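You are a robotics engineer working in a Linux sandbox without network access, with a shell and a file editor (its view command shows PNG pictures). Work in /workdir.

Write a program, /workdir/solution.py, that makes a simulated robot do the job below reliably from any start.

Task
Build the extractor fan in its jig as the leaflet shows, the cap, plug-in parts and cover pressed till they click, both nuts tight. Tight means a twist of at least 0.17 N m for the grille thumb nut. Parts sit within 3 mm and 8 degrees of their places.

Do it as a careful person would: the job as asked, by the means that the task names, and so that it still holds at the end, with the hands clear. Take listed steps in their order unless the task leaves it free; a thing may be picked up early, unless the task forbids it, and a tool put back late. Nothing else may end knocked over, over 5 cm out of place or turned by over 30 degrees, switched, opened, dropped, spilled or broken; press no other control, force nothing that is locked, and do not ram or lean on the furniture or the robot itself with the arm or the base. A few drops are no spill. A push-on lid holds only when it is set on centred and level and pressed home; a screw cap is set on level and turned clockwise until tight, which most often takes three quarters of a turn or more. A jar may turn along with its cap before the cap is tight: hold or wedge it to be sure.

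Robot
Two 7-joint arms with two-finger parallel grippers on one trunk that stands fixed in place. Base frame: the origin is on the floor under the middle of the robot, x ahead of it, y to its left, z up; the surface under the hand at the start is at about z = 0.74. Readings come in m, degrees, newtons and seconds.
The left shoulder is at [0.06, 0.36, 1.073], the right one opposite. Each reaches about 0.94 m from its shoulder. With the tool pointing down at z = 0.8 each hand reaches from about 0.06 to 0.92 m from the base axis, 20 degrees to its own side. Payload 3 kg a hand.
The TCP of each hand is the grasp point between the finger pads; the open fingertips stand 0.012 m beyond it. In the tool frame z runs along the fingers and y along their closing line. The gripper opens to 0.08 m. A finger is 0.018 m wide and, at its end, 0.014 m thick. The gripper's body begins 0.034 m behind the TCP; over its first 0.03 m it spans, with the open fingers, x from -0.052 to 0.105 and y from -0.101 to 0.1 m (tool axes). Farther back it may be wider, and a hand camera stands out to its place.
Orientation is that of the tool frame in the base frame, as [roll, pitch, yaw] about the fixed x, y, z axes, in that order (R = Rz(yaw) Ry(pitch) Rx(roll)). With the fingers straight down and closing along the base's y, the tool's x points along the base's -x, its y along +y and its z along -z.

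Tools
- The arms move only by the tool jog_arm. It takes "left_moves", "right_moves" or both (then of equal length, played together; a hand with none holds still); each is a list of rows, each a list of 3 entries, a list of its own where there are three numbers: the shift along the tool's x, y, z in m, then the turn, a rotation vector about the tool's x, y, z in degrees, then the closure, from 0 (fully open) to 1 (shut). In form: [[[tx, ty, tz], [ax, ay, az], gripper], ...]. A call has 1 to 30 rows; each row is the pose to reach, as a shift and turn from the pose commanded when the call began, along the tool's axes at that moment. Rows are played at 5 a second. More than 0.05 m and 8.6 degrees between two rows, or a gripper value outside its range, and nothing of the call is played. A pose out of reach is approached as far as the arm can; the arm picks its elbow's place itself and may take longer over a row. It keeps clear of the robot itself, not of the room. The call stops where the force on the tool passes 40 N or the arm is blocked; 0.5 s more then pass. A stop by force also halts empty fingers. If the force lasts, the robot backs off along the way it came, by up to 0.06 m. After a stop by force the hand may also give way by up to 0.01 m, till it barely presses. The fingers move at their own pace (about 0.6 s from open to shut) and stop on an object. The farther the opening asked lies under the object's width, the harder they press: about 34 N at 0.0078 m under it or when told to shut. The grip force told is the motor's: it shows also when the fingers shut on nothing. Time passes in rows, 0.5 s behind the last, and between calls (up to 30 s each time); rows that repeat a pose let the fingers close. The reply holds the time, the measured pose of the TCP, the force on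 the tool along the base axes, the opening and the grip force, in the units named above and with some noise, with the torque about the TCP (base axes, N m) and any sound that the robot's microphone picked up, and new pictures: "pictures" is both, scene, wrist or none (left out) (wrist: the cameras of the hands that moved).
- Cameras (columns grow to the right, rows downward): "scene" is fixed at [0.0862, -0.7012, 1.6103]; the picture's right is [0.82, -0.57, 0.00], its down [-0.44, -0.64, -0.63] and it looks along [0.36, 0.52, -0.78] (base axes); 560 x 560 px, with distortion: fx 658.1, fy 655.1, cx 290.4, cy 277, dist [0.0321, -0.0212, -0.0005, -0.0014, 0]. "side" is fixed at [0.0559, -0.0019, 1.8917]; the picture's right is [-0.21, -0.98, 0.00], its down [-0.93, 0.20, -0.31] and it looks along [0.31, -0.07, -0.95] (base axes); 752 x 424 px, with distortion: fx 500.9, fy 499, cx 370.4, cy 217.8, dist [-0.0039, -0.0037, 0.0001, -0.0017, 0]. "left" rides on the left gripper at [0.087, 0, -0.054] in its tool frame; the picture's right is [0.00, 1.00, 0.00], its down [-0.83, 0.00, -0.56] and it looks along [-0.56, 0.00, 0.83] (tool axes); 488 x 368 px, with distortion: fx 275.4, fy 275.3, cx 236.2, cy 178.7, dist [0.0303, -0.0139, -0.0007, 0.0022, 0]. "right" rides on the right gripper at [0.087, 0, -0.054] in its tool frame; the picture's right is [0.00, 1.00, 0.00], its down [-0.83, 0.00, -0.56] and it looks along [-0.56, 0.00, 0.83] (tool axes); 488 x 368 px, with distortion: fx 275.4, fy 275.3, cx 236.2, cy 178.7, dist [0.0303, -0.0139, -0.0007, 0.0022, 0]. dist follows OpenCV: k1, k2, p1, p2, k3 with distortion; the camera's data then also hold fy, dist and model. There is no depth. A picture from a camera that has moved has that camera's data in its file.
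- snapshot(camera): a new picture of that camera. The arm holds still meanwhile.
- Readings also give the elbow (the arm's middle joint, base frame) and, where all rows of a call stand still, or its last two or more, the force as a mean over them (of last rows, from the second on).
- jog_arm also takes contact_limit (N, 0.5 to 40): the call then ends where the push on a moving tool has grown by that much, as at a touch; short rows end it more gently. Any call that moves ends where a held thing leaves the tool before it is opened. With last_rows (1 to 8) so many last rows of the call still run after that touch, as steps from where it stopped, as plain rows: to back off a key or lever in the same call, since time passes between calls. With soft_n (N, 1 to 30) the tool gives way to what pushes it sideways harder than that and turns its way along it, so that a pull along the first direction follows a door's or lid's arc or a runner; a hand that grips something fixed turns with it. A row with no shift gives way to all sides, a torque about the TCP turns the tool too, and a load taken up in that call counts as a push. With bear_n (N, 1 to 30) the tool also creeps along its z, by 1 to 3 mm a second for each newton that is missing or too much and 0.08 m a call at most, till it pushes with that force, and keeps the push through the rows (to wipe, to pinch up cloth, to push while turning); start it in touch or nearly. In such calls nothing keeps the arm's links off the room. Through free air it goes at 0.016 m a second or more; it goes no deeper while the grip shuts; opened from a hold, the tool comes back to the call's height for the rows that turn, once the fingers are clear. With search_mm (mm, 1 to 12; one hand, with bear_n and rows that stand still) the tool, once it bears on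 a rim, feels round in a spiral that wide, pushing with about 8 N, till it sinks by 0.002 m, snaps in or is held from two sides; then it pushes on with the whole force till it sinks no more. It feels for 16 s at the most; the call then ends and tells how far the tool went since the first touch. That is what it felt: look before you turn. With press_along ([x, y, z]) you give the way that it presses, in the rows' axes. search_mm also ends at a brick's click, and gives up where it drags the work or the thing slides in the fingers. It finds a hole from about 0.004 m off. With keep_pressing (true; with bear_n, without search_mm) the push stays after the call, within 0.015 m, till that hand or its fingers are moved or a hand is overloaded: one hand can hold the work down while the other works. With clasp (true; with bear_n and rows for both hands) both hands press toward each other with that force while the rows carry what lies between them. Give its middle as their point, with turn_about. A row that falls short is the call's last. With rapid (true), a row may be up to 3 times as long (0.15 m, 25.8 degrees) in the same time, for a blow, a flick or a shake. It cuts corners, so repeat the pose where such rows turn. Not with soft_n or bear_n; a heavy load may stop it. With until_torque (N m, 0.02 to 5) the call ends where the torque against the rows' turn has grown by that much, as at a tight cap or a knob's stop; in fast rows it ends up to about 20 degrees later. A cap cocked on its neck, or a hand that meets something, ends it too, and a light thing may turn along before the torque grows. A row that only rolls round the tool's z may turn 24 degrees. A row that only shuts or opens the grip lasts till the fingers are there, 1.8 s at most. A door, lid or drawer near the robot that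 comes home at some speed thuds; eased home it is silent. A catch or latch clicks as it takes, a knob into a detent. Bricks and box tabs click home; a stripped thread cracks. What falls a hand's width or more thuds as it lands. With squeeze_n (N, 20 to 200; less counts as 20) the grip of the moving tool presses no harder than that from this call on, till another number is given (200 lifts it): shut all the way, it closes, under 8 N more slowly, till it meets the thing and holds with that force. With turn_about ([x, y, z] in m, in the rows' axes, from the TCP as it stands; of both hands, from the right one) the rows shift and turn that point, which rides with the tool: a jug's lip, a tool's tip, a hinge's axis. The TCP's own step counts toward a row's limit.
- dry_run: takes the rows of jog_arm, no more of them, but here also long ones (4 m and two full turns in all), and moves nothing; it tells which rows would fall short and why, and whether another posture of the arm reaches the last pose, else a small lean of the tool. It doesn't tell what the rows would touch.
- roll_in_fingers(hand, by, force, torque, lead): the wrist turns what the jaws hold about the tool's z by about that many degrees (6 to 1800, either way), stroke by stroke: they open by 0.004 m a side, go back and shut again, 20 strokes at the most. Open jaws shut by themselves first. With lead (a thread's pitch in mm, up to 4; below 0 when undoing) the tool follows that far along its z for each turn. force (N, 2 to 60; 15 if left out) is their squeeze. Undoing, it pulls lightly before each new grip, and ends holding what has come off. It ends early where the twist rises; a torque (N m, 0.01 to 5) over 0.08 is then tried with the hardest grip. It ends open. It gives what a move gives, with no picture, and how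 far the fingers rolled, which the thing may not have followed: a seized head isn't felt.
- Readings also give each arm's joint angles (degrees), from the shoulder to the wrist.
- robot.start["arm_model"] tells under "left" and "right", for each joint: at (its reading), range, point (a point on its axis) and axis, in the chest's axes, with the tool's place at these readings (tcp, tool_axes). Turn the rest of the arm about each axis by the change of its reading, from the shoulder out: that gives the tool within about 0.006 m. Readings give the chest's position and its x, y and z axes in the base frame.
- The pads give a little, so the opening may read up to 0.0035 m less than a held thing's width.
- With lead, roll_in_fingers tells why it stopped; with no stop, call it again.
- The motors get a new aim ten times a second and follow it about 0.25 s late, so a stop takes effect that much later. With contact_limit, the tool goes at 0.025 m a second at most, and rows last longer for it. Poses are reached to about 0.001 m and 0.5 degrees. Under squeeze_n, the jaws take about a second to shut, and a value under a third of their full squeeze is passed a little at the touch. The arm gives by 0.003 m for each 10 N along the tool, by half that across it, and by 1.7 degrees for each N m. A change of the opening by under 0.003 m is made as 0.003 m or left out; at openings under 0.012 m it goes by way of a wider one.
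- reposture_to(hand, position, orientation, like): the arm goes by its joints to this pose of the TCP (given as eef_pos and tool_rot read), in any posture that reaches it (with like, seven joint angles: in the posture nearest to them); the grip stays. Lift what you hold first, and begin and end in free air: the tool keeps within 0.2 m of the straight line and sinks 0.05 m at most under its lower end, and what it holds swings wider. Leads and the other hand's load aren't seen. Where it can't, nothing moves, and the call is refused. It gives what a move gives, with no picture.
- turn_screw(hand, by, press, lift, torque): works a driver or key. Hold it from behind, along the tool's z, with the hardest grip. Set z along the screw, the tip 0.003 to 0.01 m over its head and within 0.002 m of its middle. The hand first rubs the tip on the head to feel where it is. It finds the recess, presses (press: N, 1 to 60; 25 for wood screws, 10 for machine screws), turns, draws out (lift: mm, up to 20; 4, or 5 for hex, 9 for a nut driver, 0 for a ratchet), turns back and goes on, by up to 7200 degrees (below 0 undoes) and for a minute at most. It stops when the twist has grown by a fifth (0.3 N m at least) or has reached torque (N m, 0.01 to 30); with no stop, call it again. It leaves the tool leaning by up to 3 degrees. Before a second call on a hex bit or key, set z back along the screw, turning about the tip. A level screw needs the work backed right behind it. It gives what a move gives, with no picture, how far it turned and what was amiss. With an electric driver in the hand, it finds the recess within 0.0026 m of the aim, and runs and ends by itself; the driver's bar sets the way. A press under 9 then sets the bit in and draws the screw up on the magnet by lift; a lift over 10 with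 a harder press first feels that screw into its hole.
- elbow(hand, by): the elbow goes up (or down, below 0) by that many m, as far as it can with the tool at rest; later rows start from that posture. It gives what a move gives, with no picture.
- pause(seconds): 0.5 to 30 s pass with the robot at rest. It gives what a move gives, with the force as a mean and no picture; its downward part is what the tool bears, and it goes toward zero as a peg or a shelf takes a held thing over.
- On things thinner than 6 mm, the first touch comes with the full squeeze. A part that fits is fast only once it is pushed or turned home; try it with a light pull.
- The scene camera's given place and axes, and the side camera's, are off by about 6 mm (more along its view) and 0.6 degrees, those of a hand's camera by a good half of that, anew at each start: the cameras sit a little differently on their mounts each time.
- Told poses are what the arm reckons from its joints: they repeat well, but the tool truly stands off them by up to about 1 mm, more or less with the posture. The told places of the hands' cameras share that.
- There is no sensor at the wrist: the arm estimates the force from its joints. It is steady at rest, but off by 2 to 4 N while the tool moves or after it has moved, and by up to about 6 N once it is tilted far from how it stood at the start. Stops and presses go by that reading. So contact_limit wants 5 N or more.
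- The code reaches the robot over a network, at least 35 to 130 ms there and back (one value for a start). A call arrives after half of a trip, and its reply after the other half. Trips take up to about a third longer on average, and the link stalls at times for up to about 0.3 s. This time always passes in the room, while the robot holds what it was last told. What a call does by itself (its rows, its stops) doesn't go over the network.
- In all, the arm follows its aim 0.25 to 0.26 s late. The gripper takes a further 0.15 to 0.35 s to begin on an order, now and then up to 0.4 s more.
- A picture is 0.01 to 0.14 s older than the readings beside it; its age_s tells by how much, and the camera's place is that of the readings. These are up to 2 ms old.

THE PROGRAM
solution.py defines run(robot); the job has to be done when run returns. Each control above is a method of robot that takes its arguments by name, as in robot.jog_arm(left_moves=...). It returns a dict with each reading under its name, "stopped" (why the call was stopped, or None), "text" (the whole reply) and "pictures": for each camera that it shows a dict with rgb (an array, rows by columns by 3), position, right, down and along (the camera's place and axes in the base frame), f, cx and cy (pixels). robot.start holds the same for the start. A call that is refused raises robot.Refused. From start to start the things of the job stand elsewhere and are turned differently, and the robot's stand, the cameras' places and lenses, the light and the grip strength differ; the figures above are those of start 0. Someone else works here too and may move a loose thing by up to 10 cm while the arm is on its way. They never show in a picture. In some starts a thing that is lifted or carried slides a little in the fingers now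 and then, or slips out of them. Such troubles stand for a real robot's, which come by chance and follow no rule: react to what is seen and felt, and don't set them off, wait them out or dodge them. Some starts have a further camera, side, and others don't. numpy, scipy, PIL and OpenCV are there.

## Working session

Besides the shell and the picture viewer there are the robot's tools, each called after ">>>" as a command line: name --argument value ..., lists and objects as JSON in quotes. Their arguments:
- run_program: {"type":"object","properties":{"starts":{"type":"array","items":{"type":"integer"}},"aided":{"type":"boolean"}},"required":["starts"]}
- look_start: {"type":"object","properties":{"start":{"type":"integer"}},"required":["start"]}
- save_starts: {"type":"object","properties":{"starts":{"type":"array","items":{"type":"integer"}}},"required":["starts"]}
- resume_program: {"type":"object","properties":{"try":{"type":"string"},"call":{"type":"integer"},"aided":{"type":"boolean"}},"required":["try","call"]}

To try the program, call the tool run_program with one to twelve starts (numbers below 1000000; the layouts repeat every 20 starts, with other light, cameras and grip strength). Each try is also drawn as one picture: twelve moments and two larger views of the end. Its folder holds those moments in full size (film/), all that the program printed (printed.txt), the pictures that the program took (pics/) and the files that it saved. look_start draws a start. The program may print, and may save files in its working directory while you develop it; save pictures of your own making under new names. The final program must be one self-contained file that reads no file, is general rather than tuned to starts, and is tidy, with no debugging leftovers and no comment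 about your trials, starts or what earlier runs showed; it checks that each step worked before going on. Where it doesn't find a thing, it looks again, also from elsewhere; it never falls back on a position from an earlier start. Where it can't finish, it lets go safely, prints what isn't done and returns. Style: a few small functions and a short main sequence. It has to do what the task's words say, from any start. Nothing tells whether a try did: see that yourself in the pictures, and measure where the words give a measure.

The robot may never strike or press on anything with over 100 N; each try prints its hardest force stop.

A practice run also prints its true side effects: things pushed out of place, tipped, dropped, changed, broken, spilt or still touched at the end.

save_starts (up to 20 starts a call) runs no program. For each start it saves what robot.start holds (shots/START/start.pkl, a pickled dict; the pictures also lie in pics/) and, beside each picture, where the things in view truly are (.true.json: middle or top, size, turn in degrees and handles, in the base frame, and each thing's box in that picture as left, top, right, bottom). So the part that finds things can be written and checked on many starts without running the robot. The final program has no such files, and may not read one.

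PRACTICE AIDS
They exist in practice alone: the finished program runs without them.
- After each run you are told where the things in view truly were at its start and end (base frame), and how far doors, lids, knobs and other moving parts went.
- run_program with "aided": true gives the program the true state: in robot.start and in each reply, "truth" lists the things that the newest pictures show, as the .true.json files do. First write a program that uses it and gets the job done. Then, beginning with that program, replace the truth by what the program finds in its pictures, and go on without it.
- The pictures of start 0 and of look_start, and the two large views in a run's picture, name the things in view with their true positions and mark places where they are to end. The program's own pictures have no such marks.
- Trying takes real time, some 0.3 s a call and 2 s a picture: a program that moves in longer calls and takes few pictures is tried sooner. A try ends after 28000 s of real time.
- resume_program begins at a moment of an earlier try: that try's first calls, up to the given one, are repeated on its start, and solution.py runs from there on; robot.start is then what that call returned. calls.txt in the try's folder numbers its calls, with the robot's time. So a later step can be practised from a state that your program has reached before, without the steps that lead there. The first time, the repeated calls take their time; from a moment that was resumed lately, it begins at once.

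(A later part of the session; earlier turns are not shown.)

```bash
cd /workdir && cat src/b_models.py src/c_vision.py
```

```text
# ---------------------------------------------------------------- the fan, the leaflet and the hand

@dataclass(eq=False)
class Kind:
    """A kind of part, modelled as fitted, with its foot at the origin. Lengths are in millimetres."""
    name: str
    shapes: list
    tint: tuple          # log red and blue over green, and log brightness over the table's; or several such
    seats: list          # its foot's places in the housing's frame
    entry: float         # how far over its seat it may first touch
    grip: tuple          # the TCP's height over its foot, and its width there
    push: float          # newtons with which it is pressed home
    clicks: bool = False
    bore: float = 0      # the fingertips straddle so much when they press on its top
    period: float = 0    # the turn in degrees after which it is the same again; 0 if round
    spins: tuple = (0, 180)  # yaws of the hand over the seat that leave the fingers room
    rests: tuple = (0,)  # pitches at which it can rest on the table, the most usual first
    lettered: bool = False

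    @cached_property
    def points(self):
        return np.concatenate([np.zeros((1, 3)), *(shape.points for shape in self.shapes)])

    @cached_property
    def size(self):
        return np.ptp(self.points, axis=0)

    @property
    def ways(self):
        """Turns about its x after which it looks the same but for its lettering."""
        return list(range(0, 360, 90 if self.size[1] > 0.02 else 180)) if self.lettered else [0]


def place(x, y, z, yaw=0):
    return pose(MM * np.array([x, y, z]), yaw=yaw)


def plug_in(name, depth, width, tint, x):
    core = box(depth - 1.8, width - 1.8, 0, 24)
    shapes = [Shape(np.r_[box(depth, width, 0.9, 23.1), core], DIFFERS, 0), Shape(box(depth, width, 23.1), DIFFERS, 1), Shape(core[4:], DIFFERS, 1)]
    return Kind(name, shapes, tint, [place(x, -69, 0)], 6.5, (24, width), 30,
                clicks=True, period=90 if depth == width else 180, rests=(90, 0), lettered=True)


# The housing's frame lies in the middle of its plate, with the row of sockets along x at -y.
PLATE = 73 * MM
STUDS = [(49, -24), (-49, 74)]
HOUSING = [Shape(box(144, 200, 7), LIGHT, 0),
           Shape(cylinder(47.85, 0, y=25), DARK, 1),
           Shape(cylinder(12.3, 0, 9.3, x=14.1, y=-69), DARK, 1),
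           *[Shape(box(a + 6.6, b + 6.6, 0, 6.5, x=x, y=-69), DARK, 1) for a, b, x in ((16, 24, -45), (16, 16, -16), (14, 26, 45.1))],
           *[Shape(cylinder(3, 0, 50, x=x, y=y), DIFFERS, 2) for x, y in STUDS]]
STUD_TIPS = [Shape(cylinder(3, 38, 50, x=x, y=y), DIFFERS, 0) for x, y in STUDS]
JIG = [Shape(points, UNSEEN, -1) for points in (box(180, 238, -73, -63), box(170, 92, -73, 7), box(102, 228, -73, 7), box(146, 202, -73, 7))]
LEAFLET = [Shape(box(6, 420, 0, 8.25 * (k + 1), x=6 * k + 3), UNSEEN, 0) for k in range(32)]

MOTOR = Kind("motor", [Shape(cylinder(19.8, 1, 35.5), DIFFERS, 0), Shape(cylinder(20.1, 36), DIFFERS, 1), Shape(cylinder(3, 36, 70), DIFFERS, 2)],
             (0.03, -0.12, -0.25), [place(0, 25, -51)], 17, (60, 6), 12, rests=(0, 90))
IMPELLER = Kind("impeller", [Shape(cylinder(43, 2, 15), UNSEEN, 0), Shape(cylinder(14.8, 24.6), DIFFERS, 1), Shape(cylinder(3.3, 25.2), DARK, 2)],
                (-0.6, 0.48, -0.5), [place(0, 25, -15.5)], 34.5, (29.5, 28), 30, bore=9)
CAP = Kind("shaft cap", [Shape(np.r_[cylinder(9.6, 0), cylinder(9.9, 9.3), cylinder(8.4, 12.3), cylinder(5, 14)], DARK, 0),
                         Shape(cylinder(9.6, 0), DIFFERS, 1, -1), Shape(cylinder(4, 0), DARK, 2, -1)],
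           (-0.04, -0.18, -1.7), [place(0, 25, 10)], 9, (15, 19), 30, clicks=True, rests=(0, 90, 180))
SENSOR = plug_in("damp sensor", 16, 16, (0.14, -1.15, 0.6), -16)
TIMER = plug_in("timer module", 16, 24, (-0.7, -0.76, 0), -45)
TERMINAL = plug_in("terminal block", 14, 26, (0.72, -0.76, 0.1), 45.1)
CAPACITOR = Kind("capacitor", [Shape(np.r_[cylinder(9, 1.2, 25.4), cylinder(7.8, 0, 26.6)], DIFFERS, 0), Shape(cylinder(7.2, 27.4), LIGHT, 1)],
                 ((0.08, 0.14, -0.45), (0.36, 0.55, -1)), [place(13.9, -69, 0)], 9.3, (27, 17), 30, rests=(0, 90, 180))
COVER = Kind("wiring cover", [Shape(box(119.5, 39.6, 0, 32), DIFFERS, 0), Shape(box(119.5, 39.6, 32), DIFFERS, 1),
                              Shape(box(119.5, 39.6, 0), DIFFERS, 1, -1), Shape(box(114.3, 35, 0), DARK, 2, -1)],
             ((0, -0.07, 0.2), (0.08, -0.13, -1)), [place(0, -69, 0)], 27, (27, 40), 30, clicks=True, period=180, rests=(0, 90))
SPACER = Kind("spacer", [Shape(cylinder(7.7, 0, 30), DARK, 0)],
              (-0.08, -0.15, -1.9), [place(x, y, 0) for x, y in STUDS], 50, (33, 14.5), 8, bore=10.5, spins=(90, -90), rests=(0, 90))
EARS = (69.3, -69.3)
GRILLE = Kind("grille", [Shape(cylinder(55, 0, 4.9), DIFFERS, 0), Shape(cylinder(50.3, 4.9), DARK, 1), Shape(cylinder(45.5, 4.9), LIGHT, 2),
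                         Shape(box(130, 12, 4.9), LIGHT, 0), Shape(box(100, 3.6, 4.9), LIGHT, 3),
                         Shape(cylinder(17, 4.9, 17.2), UNSEEN, 4), Shape(cylinder(17, 17.2), DIFFERS, 5), Shape(cylinder(15, 18), UNSEEN, -1),
                         *[Shape(cylinder(r, 4.9, x=x), tone, layer) for x in EARS for r, tone, layer in ((8.9, LIGHT, 0), (3.6, DARK, 1))]],
              (0.07, -0.11, 0.55), [place(0, 25, 30, yaw=-45)], 20, (19.5, 33), 8, period=180, spins=(0, 180, 30, -30, 150, 210))
NUT = Kind("thumb nut", [Shape(np.r_[cylinder(6.8, 0), cylinder(12.1, 4.5, 13)], DIFFERS, 0), Shape(cylinder(12.2, 13.4), DIFFERS, 1),
                         Shape(cylinder(3.4, 14), DARK, 2), Shape(cylinder(12.2, 5), DIFFERS, 1, -1),
                         Shape(cylinder(6.9, 0.2), DIFFERS, 2, -1), Shape(cylinder(3.1, 0.2), DARK, 3, -1)],
           (0.04, -0.15, 0.35), [place(x, y, 35) for x, y in STUDS], 15, (15.5, 24), 6, bore=9, spins=(90, -90), rests=(0, 90, 180))
KINDS = [MOTOR, IMPELLER, CAP, SENSOR, TIMER, TERMINAL, CAPACITOR, COVER, SPACER, GRILLE, NUT]
LOOKALIKES = {CAP: [SPACER], SPACER: [CAP]}
STEPS = [(kind, seat) for kind in KINDS for seat in kind.seats]


def fingers(width):
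    """What the fingers hide from their camera, in the tool's frame."""
    half = width / MM / 2
    return [Shape(points, UNSEEN, 0) for s in (1, -1) for points in (
        box(19, 16, -9, 12.5, y=s * (half + 7.5)), np.r_[box(19, 10, -5, y=s * (half + 11)), box(24, 22, -26, -45, y=s * (half + 17))])]


LENS = MM * np.array([87, 0, -54])
GRIPPER = np.concatenate([lattice(-20, 20, -101, 101, -35), lattice(-26, 26, -101, 101, -55), lattice(-32, 32, -101, 101, -80, -115),
                          lattice(-53, -30, -16, 16, -49, -67, -85), lattice(75, 101, -13, 13, -51), lattice(25, 114, -13, 13, -74, -95),
                          cylinder(50, -115), cylinder(65, -160, -200, -240, -280), cylinder(30, -115, -160, y=62)])
WRIST = np.array([p for p in lattice(0, 155, -155, 155, -165) if norm(p[:2]) < 0.155])  # its underside, with x toward the shoulder


@lru_cache
def hand_points(width):
    """The bulk of the hand at that opening, in the tool's frame."""
    half = width / MM / 2
    finger = np.r_[lattice(-9, 9, half, half + 14, 12, -8), lattice(-11, 11, half + 8, half + 26, -25)]
    return np.r_[GRIPPER, finger, finger * [1, -1, 1]]


@dataclass(eq=False)
class Thing:
    kind: Kind
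    pose: np.ndarray

    @property
    def body(self):
        return self.pose, self.kind.shapes

    @property
    def points(self):
        return carry(self.pose, self.kind.points)

    @property
    def middle(self):
        return carry(self.pose, [0, 0, self.kind.size[2] / 2])

    @property
    def upright(self):
        return self.pose[2, 2] > 0.9

    @property
    def inverted(self):
        return bool(self.pose[2, 2] < -0.9)

    @property
    def directed(self):
        """False if a turn on the spot makes no difference."""
        return bool(self.kind.period or abs(self.pose[2, 2]) < 0.9)


def moved(thing, x):
    """The thing shifted by x[:3] and turned about its middle by x[3:]."""
    return Thing(thing.kind, nudged(shift(*thing.middle), x) @ shift(*-thing.middle) @ thing.pose)


def rolled(thing, angle):
    """The thing turned about its middle, round its own x."""
    return moved(thing, np.r_[0, 0, 0, angle * thing.pose[:3, 0]])


def resting(kind, turn, spot):
    """A thing, turned as given, that rests on the table with its middle over the spot."""
    thing = Thing(kind, turn.copy())
    thing.pose[:3, 3] += [*(spot[:2] - thing.middle[:2]), TABLE - thing.points[:, 2].min()]
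    return thing


# ---------------------------------------------------------------- pictures

class View:
    """A picture from a hand camera, with the hand's pose at that moment."""

    def __init__(self, picture, arm):
        self.arm, self.tool = arm, arm.pose
        self.screens = [(arm.pose, fingers(arm.width))]  # bodies that stand before what is looked at
        self.told = shift(*picture["position"])
        self.told[:3, :3] = Rotation.from_matrix(np.c_[picture["right"], picture["down"], picture["along"]]).as_matrix()
        self.focal = np.array([picture["f"], picture.get("fy", picture["f"])])
        self.centre = np.array([picture["cx"], picture["cy"]])
        self.distortion = picture.get("dist", [0] * 5)
        self.image = cv2.GaussianBlur(picture["rgb"].astype("f4"), (0, 0), 0.7)
        self.size = np.array(self.image.shape[1::-1])

    @property
    def camera(self):
        return self.told @ self.arm.mount

    def project(self, local):
        """Pixels of points given in the camera's own frame."""
        x, y = np.moveaxis(local[..., :2] / np.maximum(local[..., 2:], 0.01), -1, 0)
        k1, k2, p1, p2, k3 = self.distortion
        r = np.minimum(x * x + y * y, 1.5)
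        gain = 1 + r * (k1 + r * (k2 + r * k3)) + 2 * (p1 * np.clip(y, -1, 1) + p2 * np.clip(x, -1, 1))
        return self.centre + self.focal * np.stack([x * gain + p2 * r, y * gain + p1 * r], -1)

    def pixels(self, points):
        return self.project(carry(inv(self.camera), points))

    def mask(self, T, shapes, corner=(0, 0), size=None):
        """The pixels that the shapes cover, in the whole picture or in a window of it."""
        mask = np.zeros((self.size if size is None else size)[::-1], "u1")
        for shape in shapes:
            outline = np.clip(self.pixels(carry(T, shape.points)) - corner, -9999, 9999)
            cv2.fillConvexPoly(mask, cv2.convexHull(np.int32(outline * 16)), 1, shift=4)
        return mask > 0

    def sample(self, image, points):
        """Values of an image of this view at a grid of places; NaN outside the picture."""
        at = self.pixels(points).astype("f4")
        return cv2.remap(image, at[..., 0], at[..., 1], cv2.INTER_LINEAR, borderValue=(np.nan,) * 4)

    def features(self):
        """Per pixel: how surely it isn't teal table, its log red and blue tint, its log brightness."""
        r, g, b = np.moveaxis(self.image, 2, 0)
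        teal = (g - r > 0.15 * g + 3) & (np.abs(b - 0.88 * g) < 0.15 * g)
        red, blue, green = (np.median(v[teal]) for v in (r / (g + 1), b / (g + 1), g))
        around = cv2.medianBlur(g.astype("u1"), 31)
        sign = np.max([r - g * (1 + red) / 2 + 3, np.abs(b - g * blue) - 0.14 * g - 3, np.minimum(0.45 * around, 0.33 * green) - g], 0)
        low, high = cv2.erode(sign, np.ones((5, 5))), cv2.dilate(sign, np.ones((5, 5)))
        sign -= (low < 0) * np.maximum(0.4 * high + 0.6 * low, 0)  # puts a blurred edge back in its place
        solid = np.clip(0.5 + sign / (4 + 0.08 * g), 0, 1)
        out = np.dstack([solid, np.log((r + 4) / (g + 4)), np.log((b + 4) / (g + 4)), np.log((g + 4) / green)])
        for body in self.screens:
            out[self.mask(*body)] = np.nan
        return out.astype("f4")


def outline_marks(view, bodies):
    """Points along the visible outlines of bodies, each a (pose in the camera's frame, shapes).

    A row holds the body's number, the point in the body's frame, the outward normal in the
    picture, the tone and a weight, by which small pieces count too. A later body hides an earlier one.
    """
    pieces = []
    for number, (T, shapes) in enumerate(bodies):
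        for shape in shapes:
            local = carry(T, shape.points)
            if not np.ptp(shape.points[:, 2]) and local[0] @ T[:3, 2] * shape.facing > 0:
                continue
            depth = np.maximum(local[:, 2], 0.01)
            flat = local[:, :2] / depth[:, None] * view.focal
            hull = cv2.convexHull(flat.astype("f4"), returnPoints=False)[:, 0]
            sides = np.roll(flat[hull], -1, 0) - flat[hull]
            lengths = norm(sides, axis=1) + 1e-9
            normals = sides[:, ::-1] * [1, -1] / lengths[:, None]
            pieces.append(((number, shape.layer), shape, hull, flat[hull], sides, lengths, normals, depth))
    rows = [np.zeros((0, 8))]
    for piece in pieces:
        rank, shape, hull, corners, sides, lengths, normals, depth = piece
        if shape.tone is UNSEEN:
            continue
        run = np.r_[0, np.cumsum(lengths)]
        along = np.arange(1.5, run[-1], max(3.0, run[-1] / 400))
        side = np.searchsorted(run, along) - 1
        t = (along - run[side]) / lengths[side]
        at = corners[side] + t[:, None] * sides[side]
        shown = (np.abs(at + view.centre - view.size / 2) < view.size / 2 - 8).all(1)
        for other in pieces:
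            if other is not piece and other[0] >= rank:
                shown &= (at @ other[6].T - (other[3] * other[6]).sum(1)).max(1) > 2
        a, b = hull[side], np.roll(hull, -1)[side]
        t = (t * depth[a] / (t * depth[a] + (1 - t) * depth[b]))[:, None]
        points = shape.points[a] * (1 - t) + shape.points[b] * t
        each = np.ones_like(t)
        rows.append(np.c_[each * rank[0], points, normals[side], each * shape.tone, each * 25 / max(shown.sum(), 25)][shown])
    return np.concatenate(rows)


def mark_pixels(view, bodies, marks):
    T = np.array([T for T, _ in bodies])[marks[:, 0].astype(int)]
    return view.project(np.einsum("nij,nj->ni", T[:, :3, :3], marks[:, 1:4]) + T[:, :3, 3])


def nearest_edges(view, at, marks, reach):
    """For each mark, the pixel of the best edge within reach along its normal, and a weight."""
    if not len(marks):
        return at, np.zeros(0)
    normals, tone = marks[:, 4:6], marks[:, 6:7]
    steps = np.arange(-reach - 1, reach + 1.1, 0.5)
    profile = 0
    for k in (-1, 0, 1):
        line = (at + k * normals[:, ::-1] * [1, -1])[:, None] + steps[:, None] * normals[:, None]
        profile += cv2.remap(view.image, line.astype("f4"), None, cv2.INTER_CUBIC, borderMode=cv2.BORDER_REPLICATE) / 3
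    drop = profile[:, :-2] - profile[:, 2:]
    drop = np.where(tone == DIFFERS, np.sqrt((drop ** 2).mean(2)), tone * drop[..., 1:].mean(2))
    before, here, after, steps = drop[:, :-2], drop[:, 1:-1], drop[:, 2:], steps[2:-2]
    peaks = here * ((here >= before) & (here > after))
    best = np.arange(len(at)), np.argmax(peaks * np.exp(-0.5 * (steps / reach) ** 2), 1)
    bend = np.minimum(before[best] - 2 * here[best] + after[best], -1e-6)
    offset = steps[best[1]] + np.clip(0.25 * (before[best] - after[best]) / bend, -0.25, 0.25)
    return at + offset[:, None] * normals, np.clip((peaks[best] - 1.5) / 5, 0, 1)


def fit_outlines(scenes, spread, reaches=(8, 5, 3, 2, 2)):
    """Finds the x, near zero within its spread, at which scenes(x) lie best on the pictures' edges.

    scenes(x) gives (view, bodies) pairs. Returns x and each body's share of outline on an edge.
    """
    spread = np.array(spread, float)
    free = np.diag(spread)[spread > 0]
    x = np.zeros(len(spread))
    for reach in reaches:
        found = []
        for view, bodies in scenes(x):
            marks = outline_marks(view, bodies)
            found.append((marks, *nearest_edges(view, mark_pixels(view, bodies, marks), marks, reach)))

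        def misses(x):
            return np.concatenate([((mark_pixels(view, bodies, marks) - edges) * marks[:, 4:6]).sum(1)
                                   for (view, bodies), (marks, edges, _) in zip(scenes(x), found)])

        strength, miss = np.concatenate([f[2] for f in found]), misses(x)
        slope = np.stack([(misses(x + 0.01 * f) - miss) / 0.01 for f in free], 1)
        step = np.zeros(len(free))
        for scale in np.geomspace(reach, max(0.5, reach / 5), 8):
            weighted = slope.T * strength / (1 + ((miss + slope @ step) / scale) ** 2) ** 2
            step = -np.linalg.solve(weighted @ slope + np.eye(len(free)), weighted @ miss + x[spread > 0] / spread[spread > 0])
        x += step @ free
    hit = (np.abs(misses(x)) < 1.2) & (strength > 0.2)
    owner, weight = np.concatenate([f[0] for f in found])[:, [0, 7]].T
    return x, [weight[hit & (owner == k)].sum() / max(10, weight[owner == k].sum()) for k in range(len(bodies))]


def best_fit(scenes, spread, starts):
    """The best of the first body's outline fits from several starts. The first start wins close calls."""
    fits = []
    for start in starts:
        x, hits = fit_outlines(lambda x: scenes(start + x), spread, (4, 3, 2, 2))
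        fits.append((hits[0] - 0.1 * bool(fits), start + x, hits[0]))
    return max(fits, key=lambda fit: fit[0])[1:]


def seen_from(view, bodies, mount=np.zeros(6)):
    """The scene of a view: the bodies, given in the base frame, and the screens before them."""
    back = inv(view.camera @ nudged(np.eye(4), mount))
    return view, [(back @ T, shapes) for T, shapes in [*bodies, *view.screens]]
```

```bash
cd /workdir && cat src/d_search.py; cat dev/wrap.py; cat dev/d40.py dev/d48.py
```

```text
# ---------------------------------------------------------------- finding things

CELL = 2 * MM
GRID = np.stack(np.meshgrid(np.arange(0, 1.3, CELL), np.arange(-0.9, 0.9, CELL)), -1)


def cells(points):
    """Column and row in the maps of the table."""
    return (np.asarray(points)[..., :2] - GRID[0, 0]) / CELL


def value_at(maps, points):
    column, row = np.clip(cells(points).round().astype(int), 0, np.array(GRID.shape[1::-1]) - 1).T
    return maps[..., row, column]


def paint(canvas, points, value):
    cv2.fillConvexPoly(canvas, cv2.convexHull(np.int32(cells(points) * 16)), value, shift=4)
    return canvas


def footprint(points, margin=0):
    """A map of the places under a convex solid, and so many cells round it."""
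    return grown(paint(np.zeros(GRID.shape[:2], "u1"), points, 1), margin) > 0


def grown(image, radius):
    return cv2.dilate(image, cv2.getStructuringElement(cv2.MORPH_ELLIPSE, (2 * round(radius) + 1,) * 2))


def level_maps(views, images, height):
    """The images as they show the level at that height, from above."""
    points = np.dstack([GRID, np.full(GRID.shape[:2], height)])
    return np.array([view.sample(image, points) for view, image in zip(views, images)])


def spot_housing(views):
    """The rough pose of the housing, by matching its pattern of light and dark from above."""
    maps = level_maps(views, [view.features()[..., 3] for view in views], TABLE + PLATE)
    light = np.nansum(np.clip(maps, -1, 1), 0) / np.maximum(np.isfinite(maps).sum(0), 1)
    light = cv2.resize(light.astype("f4"), None, fx=0.5, fy=0.5, interpolation=cv2.INTER_AREA)
    matches = []
    for yaw in range(0, 360, 4):
        pattern = np.zeros((140, 140), "f4")
        for shape in HOUSING[:-2]:
            paint(pattern, carry(pose([*GRID[0, 0] + 69.5 * CELL, 0], yaw=yaw), shape.points), max(shape.tone, 0))
        pattern = cv2.resize(pattern, (70, 70), interpolation=cv2.INTER_AREA)
        _, score, _, corner = cv2.minMaxLoc(cv2.matchTemplate(light, pattern - pattern.mean(), cv2.TM_CCORR))
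        matches.append((score, yaw, corner))
    _, yaw, corner = max(matches)
    return pose([*GRID[0, 0] + (2 * np.array(corner) + 69.5) * CELL, TABLE + PLATE], yaw=yaw)


def carve(views, features, height):
    """Maps of where every view sees something at that height, and of the table's extent."""
    maps = level_maps(views, [f[..., 0] for f in features], height)
    count = np.isfinite(maps).sum(0)
    lowest = np.sort(np.nan_to_num(maps, nan=1), 0)
    solid = np.where(count > 3, (lowest[0] + lowest[1]) / 2, lowest[0]) > 0.5
    _, labels, stats, _ = cv2.connectedComponentsWithStats(cv2.erode(np.uint8(~solid), np.ones((5, 5))))
    table = footprint(GRID[labels == 1 + np.argmax(stats[1:, 4])])
    return solid & (count > 1) & (grown(np.uint8(~table), 5) == 0), table


def patches(solid):
    """The places covered by each connected patch of a map, the largest first."""
    solid = cv2.morphologyEx(np.uint8(solid), cv2.MORPH_OPEN, np.ones((3, 3)))
    _, labels, stats, _ = cv2.connectedComponentsWithStats(solid)
    return [GRID[labels == k] for k in 1 + np.argsort(-stats[1:, 4])]


def spot_leaflet(edge):
    """The leaflet's pose, from the longest straight line among places at the near edges of things."""
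    def densest(values, width):
        low = np.sort(values)
        low = low[np.argmax(np.searchsorted(low, low + width) - np.arange(len(low)))]
        return (values >= low) & (values < low + width)

    fronts = []
    for yaw in np.arange(-60, 60, 0.25):
        local = edge @ pose(yaw=yaw)[:2, :2]
        line = local[densest(local[:, 0], 4 * MM)]
        fronts.append((yaw, line[densest(line[:, 1], 0.43)]))
    yaw, front = max(fronts, key=lambda f: len(f[1]))
    if len(front) < 80:
        raise Setback("the leaflet was not made out")
    return pose(yaw=yaw) @ shift(front[:, 0].min(), (front[:, 1].min() + front[:, 1].max()) / 2, TABLE)


def tint_miss(colour, light, own_colour, own_light):
    deeper = np.clip(colour @ own_colour / (own_colour @ own_colour), 1, 2)  # colours are deeper from near by
    errors = np.abs([*colour - deeper * own_colour, (light - own_light) * (norm(own_colour) < 0.5)])
    return norm(np.maximum(errors - [0.15, 0.15, 0.4], 0) * [1, 1, 0.3])


def likeness(thing, views, features):
    """How well a thing's silhouette and tint agree with the views: about 1 at best."""
    inner, outer = [np.zeros((0, 4))], [np.zeros(0)]
    for view, feature in zip(views, features):
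        at = view.pixels(thing.points)
        low, high = np.clip([at.min(0) - 8, at.max(0) + 9], 0, view.size).astype(int)
        if (high - low > 12).all():
            window = feature[low[1]:high[1], low[0]:high[0]]
            inside = view.mask(*thing.body, low, high - low)
            band = (grown(np.uint8(inside), 4) > 0) & ~inside
            inner.append(window[inside & np.isfinite(window[..., 0])])
            outer.append(window[band & np.isfinite(window[..., 0]), 0])
    inner, outer = np.concatenate(inner), np.concatenate(outer)
    if inner[:, 0].sum() < 20:
        return -1
    solid = inner[inner[:, 0] >= inner[:, 0].mean() - 1e-6, 1:]
    light = np.median(solid[:, 2])
    colour = np.median(solid[solid[:, 2] >= light, :2], 0)
    miss = min(tint_miss(colour, light, tint[:2], tint[2]) for tint in np.atleast_2d(thing.kind.tint))
    return inner[:, 0].mean() - outer.sum() / max(len(outer), 20) - miss


def settled(thing, views, features):
    """The thing shifted and turned to where it is most like the views, and that likeness."""
    def trial(x):
        return moved(thing, [x[0], x[1], 0, 0, 0, x[2] * thing.directed])

    steps = np.r_[np.diag([4 * MM, 4 * MM, 8]), np.zeros((1, 3))]
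    best = minimize(lambda x: -likeness(trial(x), views, features), np.zeros(3), method="Nelder-Mead",
                    options={"initial_simplex": steps, "maxfev": 50})
    return trial(best.x), -best.fun


def guesses(kind, pitch, spot, step):
    """Things of that kind that rest at the spot with that pitch, turned by steps."""
    turns = range(0, 180 if kind.period else 360 if pitch == 90 else 1, step)
    return [resting(kind, pose(pitch=pitch, yaw=yaw), spot) for yaw in turns]


def best_guess(kind, pitch, spots, views, features):
    """The likeliest thing of that kind and pitch near one of the spots, and its likeness."""
    things = [thing for spot in spots for thing in guesses(kind, pitch, spot, 5 if kind in (GRILLE, COVER) else 15)]
    score, thing = max(((likeness(thing, views, features), thing) for thing in things), key=lambda r: r[0])
    return settled(thing, views, features) if score > 0.15 else (thing, score)


def name_parts(found, wanted, views, features, doubts, thorough):
    """Matches the patches to the wanted kinds. A kind counts for less at a place where it is among the doubts.

    A thorough search takes weaker matches, and looks all over patches that may have run together.
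    """
    things, scores = {}, np.zeros((len(found), len(wanted)))
    for (k, patch), kind in product(enumerate(found), set(wanted)):
        columns = [other is kind for other in wanted]
        spots = [patch.mean(0), *patch[thorough & ~(cells(patch).round() % 4).any(1)]]
        for rank, pitch in enumerate(kind.rests[:2]):
            fill = len(patch) * CELL ** 2 / np.prod(np.ptp(carry(pose(pitch=pitch), kind.points), axis=0)[:2])
            if fill > 0.2 and (thorough or fill < 2.5):
                thing, score = best_guess(kind, pitch, spots, views, features)
                trust = 0.5 ** sum(doubt.kind is kind and norm(doubt.middle - thing.middle) < 0.02 for doubt in doubts)
                score = trust * (score - 0.3 - rank * (0.05 if kind.lettered else 0.12))
                if score > max(scores[k, columns].max(), 0 if thorough else 0.15):
                    things[k, kind], scores[k, columns] = thing, score
    return [things[k, wanted[n]] for k, n in zip(*linear_sum_assignment(-scores ** 2)) if scores[k, n]]


def lettering(view, thing):
    """The contrast of the writing on a thing's top face: under 1 where there is only the picture's grain."""
    a, b, height = thing.kind.size
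    x, y = np.meshgrid(np.linspace(-0.3, 0.3, 24) * a, np.linspace(-0.33, 0.33, 24) * b)
    face = view.sample(view.image, carry(thing.pose, np.dstack([x, y, 0 * x + height])))[..., :2].mean(2)
    return 4 * (face - face.mean(0) - face.mean(1, keepdims=True) + face.mean()).std() / np.sqrt(face.mean() + 40)


# ======== development wrapper (logging only) ========
import sys as _sys, pickle as _pickle, time as _time, traceback as _tb
_LOG = open('log.txt', 'w')
np.set_printoptions(precision=2, suppress=True, linewidth=250)
_S = {'n': 0, 'truth': None, 'clock': 0, 'like': []}
_NAMES = {'motor': 'fan motor', 'impeller': 'fan impeller', 'spacer': 'grille spacer', 'grille': 'fan grille', 'thumb nut': 'grille thumb nut'}
def log(*a): print('%6.1f' % _S['clock'], *a, file=_LOG); _LOG.flush()
def _extra(r):
    skip = ('left_', 'right_', 'chest', 'clock', 'truth', 'pictures', 'left joints', 'right joints', 'stops so far')
    return ' | '.join(l for l in r['text'].split('\n') if not l.startswith(skip))[:260]
def _who():
    f, names = _sys._getframe(2), []
    while f:
        n = f.f_code.co_name
        if not n.startswith(('_', '<')) and n not in ('play', 'run', 'persist', 'fit_part', 'travel'): names.append(n)
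        f = f.f_back
    return '<'.join(names[:3])
_take_in = Arm.take_in
def _ti(self, reply):
    _S['clock'] = reply['clock']; s = self.side
    if 'truth' in reply and reply.get('pictures'): _S['truth'] = reply['truth']
    log('   .', s[0], '%-28s' % _who(), np.round(np.array(reply[s + '_eef_pos']) * 1000, 1), reply[s + '_tool_rot'], 'w%.1f' % (reply[s + '_width'] * 1000), 'F', reply[s + '_ft_force'], 'miss', np.round((np.array(reply[s + '_eef_pos']) - self.aim[:3, 3]) * 1000, 1), 'q', np.round(reply[s + '_joint angles']).astype(int), _extra(reply))
    return _take_in(self, reply)
Arm.take_in = _ti
_view = Arm.view
def _v(self):
    v = _view(self); _S['n'] += 1; room = _S['room']
    d = dict(self.reply['pictures'][self.side], tcp=v.tool[:3, 3], R=v.tool[:3, :3], width=self.width, side=self.side, truth=self.reply.get('truth'), mount=self.mount,
             housing=room.housing, leaflet=room.leaflet, held=self.held and (self.held.kind.name, self.held.pose.copy()),
             loose=[(t.kind.name, t.pose.copy()) for t in room.loose], fitted=[(t.kind.name, t.pose) for t in room.fitted], subject=_S.get('subject'))
    _pickle.dump(d, open('v%03d_%s.pkl' % (_S['n'], _sys._getframe(1).f_code.co_name), 'wb'))
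    return v
Arm.view = _v
_reaches = Arm.reaches
def _r(self, goals):
    dr = self.robot.dry_run; _S['dry'] = 'refused'
    def spy(**k):
        r = dr(**k); _S['dry'] = r['text'][:200].replace('\n', ' | '); return r
    self.robot.dry_run = spy
    try: ok = _reaches(self, goals)
    finally: self.robot.dry_run = dr
    goal = goals[0]
    if not ok: log('DRY no', self.side, goal[:3, 3] * 1000, 'twist %.0f pitch %.0f ease %.2f' % (self.twist(goal), np.degrees(np.arcsin(goal[2, 0])), self.ease(goal)), _S['dry'])
    return ok
Arm.reaches = _r
def _err(thing, T=None):
    c = [t for t in _S['truth'] or [] if t['name'] == _NAMES.get(thing.kind.name, thing.kind.name)]
    if not c: return ''
    m = Thing(thing.kind, thing.pose if T is None else T @ thing.pose).middle
    t = min(c, key=lambda t: norm(m - t['centre']))
    return 'err %s yaw %s tilt %s' % (np.round((m - t['centre']) * 1000, 1), t['yaw'], t['tilt'])
_fo = fit_outlines
def fit_outlines(scenes, spread, *a):
    x, hits = _fo(scenes, spread, *a); _S['fit'] = (x * np.tile([1e3, 1e3, 1e3, 1, 1, 1], len(x) // 6), np.round(hits, 2)); _S.get('fits', []).append(round(hits[0], 2)); return x, hits
_settled = settled
def settled(*a):
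    r = _settled(*a); _S['like'].append(round(r[1], 2)); return r
_sight = sight
def sight(room, arm, thing):
    _S['fits'] = []; _S['like'] = []; before = thing.middle; _S['subject'] = (thing.kind.name, thing.pose.copy())
    try: return _sight(room, arm, thing)
    finally: log('SIGHT v%03d' % _S['n'], thing.kind.name, 'like %.2f n %d' % (_S['like'][0], len(_S['like'])), 'hits', np.array(_S['fits']).reshape(-1, 5).max(1)[:2], 'up %.0f' % thing.pose[2, 2], 'moved', (thing.middle - before)[:2] * 1000, _err(thing))
_bf = best_fit
def best_fit(*a):
    x, h = _bf(*a); _S['best'] = (x * np.tile([1e3, 1e3, 1e3, 1, 1, 1], len(x) // 6), round(h, 2)); return x, h
_mos = measure_over_seat
def measure_over_seat(room, arm):
    r = _mos(room, arm); x, h = _S['best']
    log('HAND v%03d' % _S['n'], arm.held.kind.name, 'housing', _S['fit'][0][[0, 1, 2, 5]], 'held', x, 'hits', _S['fit'][1][0], h, _err(arm.held, arm.pose)); return r
_mg = measure_grip
def measure_grip(arm, *a):
    r = _mg(arm, *a); x, h = _S['best']
    log('GRIP v%03d' % _S['n'], arm.held.kind.name, x[[0, 1, 5]], 'hit', h, _err(arm.held, arm.pose)); return r
_let = lettering
def lettering(view, thing):
    r = _let(view, thing); log('LETTER v%03d' % _S['n'], thing.kind.name, 'up %.0f' % thing.pose[2, 2], '%.3f' % r); return r
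_cal = calibrate
def calibrate(room, arm, views):
    try: _cal(room, arm, views)
    finally: log('CAL', arm.side, len(views), _S['fit'], room.housing[:3, 3] * 1000)
_ts = take_stock
def take_stock(room, views):
    _ts(room, views); log('STOCK', len(room.loose), 'clutter', [np.round(c.mean(0)[:2], 2).tolist() for c in room.clutter], [(t.kind.name, *np.round(t.middle[:2], 3).tolist(), int(t.upright)) for t in room.loose])
_choose = Room.choose
def _c(self, plans, *a):
    p = _choose(self, plans, *a)
    log('PLAN', _sys._getframe(1).f_code.co_name, len(plans), p and '%s %s twist %.0f pitch %.0f ease %.2f' % (p.arm.side, p.at[:3, 3] * 1000, p.arm.twist(p.at), np.degrees(np.arcsin(p.at[2, 0])), p.arm.ease(p.at)), p and 'bonus %.2f' % p.bonus, '' if not p or not p.then else 'then ease %.2f twist %.0f' % (p.arm.ease(p.then[0]), p.arm.twist(p.then[0])))
    return p
Room.choose = _c
_fp = fit_part
def fit_part(room, kind, seat):
    log('PART', kind.name)
    try: _fp(room, kind, seat)
    except (Setback, Stuck) as e: log('SETBACK', type(e).__name__, e); raise
_ph = press_home
def press_home(room, arm, thing, *a):
    try: return _ph(room, arm, thing, *a)
    finally: log('HOME', thing.kind.name, 'clicked', arm.clicked)
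_init = Room.__init__
def _i(self, robot): _init(self, robot); _S['room'] = self
Room.__init__ = _i
_run = run
def run(robot):
    try: _run(robot)
    except Exception: log('CRASH', _tb.format_exc()); raise
    log('END', len(_S['room'].fitted))
# planner on surveys: d40.py run:start:first ...   (or run -> first surveys of all its starts); with and without the wrist
from d35 import *
import multiprocessing as mp
cv2.setNumThreads(1)
Arm.reaches=lambda s,g:True; Room.make_way=lambda s,a:None; Room.park=lambda s,a:None
G=take_stock.__globals__
def desc(p): return p and '%s p%.0f %s'%('b%.2f'%(p.bonus+abs(pitch_of(p.at))/600) if p.opening else 'SLIDE %s'%((p.then[0]-p.at)[:2,3]*1e3).round(),pitch_of(p.at),p.arm.side[0])
def plan(room):
    room=copy(room); room.loose=list(room.loose); room.fitted=list(room.fitted); out=[]
    def fake(room,plan,th,ways): out.append('MOVE %s %s'%(th.kind.name.split()[-1],desc(plan))); room.loose.remove(th); return th
    G['move_aside']=fake
    if not room.fitted: clear_round_jig(room); out.append('|')
    for kind,seat in STEPS[len(room.fitted):]:
        th=[t for t in room.loose if t.kind is kind]
        if th:
            th=th[0]
            for k in range(4):
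                if th not in room.loose: break
                if th.upright: r=[room.choose(fitting_plans(room,th,seat),th)]
                else: r=[room.choose(tipping_plans(room,rolled(th,w)),th) for w in kind.ways[::max(1,len(kind.ways)//2)]]
                if all(r): room.loose.remove(th); break
                try: make_room(room,th,kind.ways)
                except Setback as e: out.append('!!!%s'%e); room.loose.remove(th)
        room.fitted.append(Thing(kind,seat))
    return out
def one(a):
    d,first=a; room,V=build(d,first); take_stock(room,V); W=G['WRIST']
    a=plan(room); G['WRIST']=W[:0]; b=plan(room); G['WRIST']=W
    return '%s:%d %s'%(d[8:],first,', '.join(a))+('' if a==b else '\n      was '+', '.join(b))
if __name__=='__main__':
    J=[]
    for r in sys.argv[1:]:
        a=r.split(':')
        J+=[(d,1) for d in sorted(glob.glob('../runs/%s_start*'%r))] if len(a)==1 else [(glob.glob('../runs/%s*%s'%(a[0],a[1]))[0],int(a[2]))]
    with mp.Pool(2) as p:
        for r in p.imap(one,J): print(r,flush=True)
from lib import *
import re
start=pickle.load(open('../shots/0/start.pkl','rb'))
R=[]
for a in sys.argv[1:]:
  for f in sorted(glob.glob('../runs/%s*/log.txt'%a)):
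    for l in open(f):
        m=re.search(r'\. ([lr]) (\S+) +\[(.*?)\] \[(.*?)\] w.* q \[(.*?)\](.*)',l)
        if m and m.group(2).startswith(('follow','feel')):
            T=pose(np.array(m.group(3).split(),float)*MM,*map(float,m.group(4).split(','))); s=1 if m.group(1)=='l' else -1
            span=carry(inv(T),[0.06,.36*s,1.073])+[0,0,.207]; r=norm(span[:2])-.088; reach=np.hypot(span[2],r)
            ang=np.degrees(np.arctan2(r,-span[2])); beta=np.degrees(np.arccos(np.clip((reach**2+.393**2-.327**2)/(2*reach*.393),-1,1)))
            R.append((ang,beta,reach,pitch_of(T),'joint 6' in m.group(6),'leant' in m.group(6),T[2,3],*map(float,m.group(5).split())))
R=np.array(R); q=R[:,7:]; pred=R[:,0]-R[:,1]-12
ok=abs(q[:,4])<15; print(len(R),'resid',np.percentile((q[:,5]-pred)[ok],[1,10,50,90,99]))
print('joint6 cases',np.sort(pred[R[:,4]>0]).round()); print('leant',R[R[:,5]>0][:,[0,1,2,3,6]],q[R[:,5]>0],pred[R[:,5]>0])
for lo in range(-60,40,10):
    k=(pred>=lo)&(pred<lo+10)
    if k.any(): print(lo,k.sum(),'limit',int(R[k,4].sum()),'|q3| pct',np.percentile(abs(q[k,2]),[50,90,100]),'q2 max',q[k,1].max(),'|q5|',np.percentile(abs(q[k,4]),[50,90,100]))
k=(q[:,1]>62)&(abs(q[:,2])>40); print('low elbow',k.sum(),np.c_[pred,R[:,2],R[:,3],q][k][::max(1,k.sum()//15)].round(2))
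```

```bash
cd /workdir && grep -H "leant on" runs/03*/log.txt runs/02*/log.txt | cut -c1-330; cd dev && OMP_NUM_THREADS=1 python d48.py 030 031 033 037 039
```

```text
runs/031_start149/log.txt: 818.6    . l follow<go<take               [666.9 221.9 781.3] [-179.8, 30.1, -119.6] w25.2 F [0.3, 0.3, 1.0] miss [-0.4  0.6 -0.2] q [ 80  76 -64 109  56  39  54] the left forearm leant on something, up to 9 N
runs/031_start149/log.txt: 819.8    . l feel<take<fetch              [668.3 224.  779.7] [-179.2, 30.0, -118.9] w25.2 F [2.1, 3.3, 0.3] miss [ 1.   2.7 23.2] q [ 80  76 -64 109  57  39  54] the left forearm leant on something, up to 45 N | hardest press of base, trunk or arm so far: 44 N | stopped in row 3 (left hand): the arm w
runs/031_start149/log.txt: 820.6    . l follow<go<route              [669.3 222.5 800.2] [-179.2, 30.0, -119.0] w25.2 F [-0.1, 0.3, 0.3] miss [ 1.  -1.5 -0. ] q [ 80  74 -65 110  56  40  54] the left forearm leant on something, up to 15 N | hardest press of base, trunk or arm so far: 44 N
runs/039_start183/log.txt: 583.8    . l follow<go<route              [694.9 418.6 776.8] [179.8, -52.0, 60.6] w18.1 F [-1.4, 0.3, 0.8] miss [1.3 2.6 2.6] q [  60   74  -57  117   15    7 -100] the left forearm leant on something, up to 22 N
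runs/039_start183/log.txt: 584.6    . l follow<go<route              [692.7 416.4 804.5] [-179.6, -51.8, 59.9] w18.1 F [-0.4, 0.6, -0.2] miss [-2.2 -2.2 -3.8] q [  62   70  -59  119   13    8 -102] the left forearm leant on something, up to 25 N
19002 resid [-0.54 -0.29  0.23  0.88  1.47]
joint6 cases [-33. -33. -33. -33. -32. -32. -32.]
leant [[ 74.81  38.44   0.53 -30.1    0.78]
 [ 74.23  38.43   0.53 -30.     0.78]
 [ 76.14  38.71   0.52 -30.     0.8 ]
 [ 58.83  40.05   0.51  52.     0.78]
 [ 60.77  40.99   0.5   51.8    0.8 ]] [[  80.   76.  -64.  109.   56.   39.   54.]
 [  80.   76.  -64.  109.   57.   39.   54.]
 [  80.   74.  -65.  110.   56.   40.   54.]
 [  60.   74.  -57.  117.   15.    7. -100.]
 [  62.   70.  -59.  119.   13.    8. -102.]] [24.37 23.79 25.43  6.78  7.78]
-60 33 limit 0 |q3| pct [42. 47. 50.] q2 max 38.0 |q5| [152. 155. 158.]
-50 24 limit 0 |q3| pct [ 34.   94.9 113. ] q2 max 43.0 |q5| [147.5 152.7 156. ]
-40 51 limit 7 |q3| pct [ 22. 104. 118.] q2 max 80.0 |q5| [129. 139. 152.]
-30 175 limit 0 |q3| pct [ 30.   63.2 108. ] q2 max 82.0 |q5| [ 34.  126.6 139. ]
-20 172 limit 0 |q3| pct [26.5 61.  75. ] q2 max 74.0 |q5| [ 39.5 109.9 119. ]
-10 218 limit 0 |q3| pct [35. 54. 94.] q2 max 50.0 |q5| [ 53.   90.3 104. ]
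0 391 limit 0 |q3| pct [17. 50. 65.] q2 max 74.0 |q5| [26. 68. 83.]
10 1319 limit 0 |q3| pct [13. 45. 90.] q2 max 71.0 |q5| [18. 53. 80.]
20 2049 limit 0 |q3| pct [ 14.  39. 110.] q2 max 77.0 |q5| [11. 39. 71.]
30 4600 limit 0 |q3| pct [ 13.  36. 109.] q2 max 78.0 |q5| [ 8. 28. 66.]
low elbow 103 [[   9.36    0.49   52.     59.     63.    -54.    119.    -32.     12.    -61.  ]
 [  33.11    0.49  -15.1    47.     66.    -66.    117.     59.     53.     70.  ]
 [  13.44    0.52  -29.8    56.     65.    -50.    111.     46.     20.     46.  ]
 [ -16.93    0.37   51.9    92.     67.    -65.    146.    -16.    -17.    -78.  ]
 [  25.88    0.52  -30.2    81.     74.    -66.    110.     55.     40.     54.  ]
 [  64.62    0.66  -20.1    92.     72.    -66.     72.     44.     74.     93.  ]
 [ -19.77    0.42   51.9    77.     73.    -70.    132.    -38.    -22.    -64.  ]
 [  56.48    0.69   -0.2    53.     73.    -45.     58.     48.     65.     27.  ]
 [ -28.85    0.44   51.8    62.     73.    -66.    131.    -25.    -31.    -84.  ]
 [  83.24    0.58   51.9   -56.     65.     51.     99.    -24.     88.     40.  ]
 [  18.01    0.38   51.8    74.     68.    -62.    143.     26.     20.    -93.  ]
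 [ -13.34    0.32   52.    106.     63.    -61.    155.      3.    -13.    -88.  ]
 [ -25.47    0.42   51.9    72.     74.    -69.    134.    -31.    -28.    -73.  ]
 [   6.78    0.51   52.     60.     74.    -57.    117.     15.      7.   -100.  ]
 [  95.92    0.64   51.8    28.     64.    -41.     81.     26.    101.    -22.  ]
 [  10.48    0.5    52.2    64.     67.    -60.    120.      1.     10.    -91.  ]
 [ -22.89    0.37   52.1    83.     67.    -61.    145.     -6.    -23.    -92.  ]
 [  22.05    0.42   52.     68.     63.    -56.    136.      2.     22.    -71.  ]]
```

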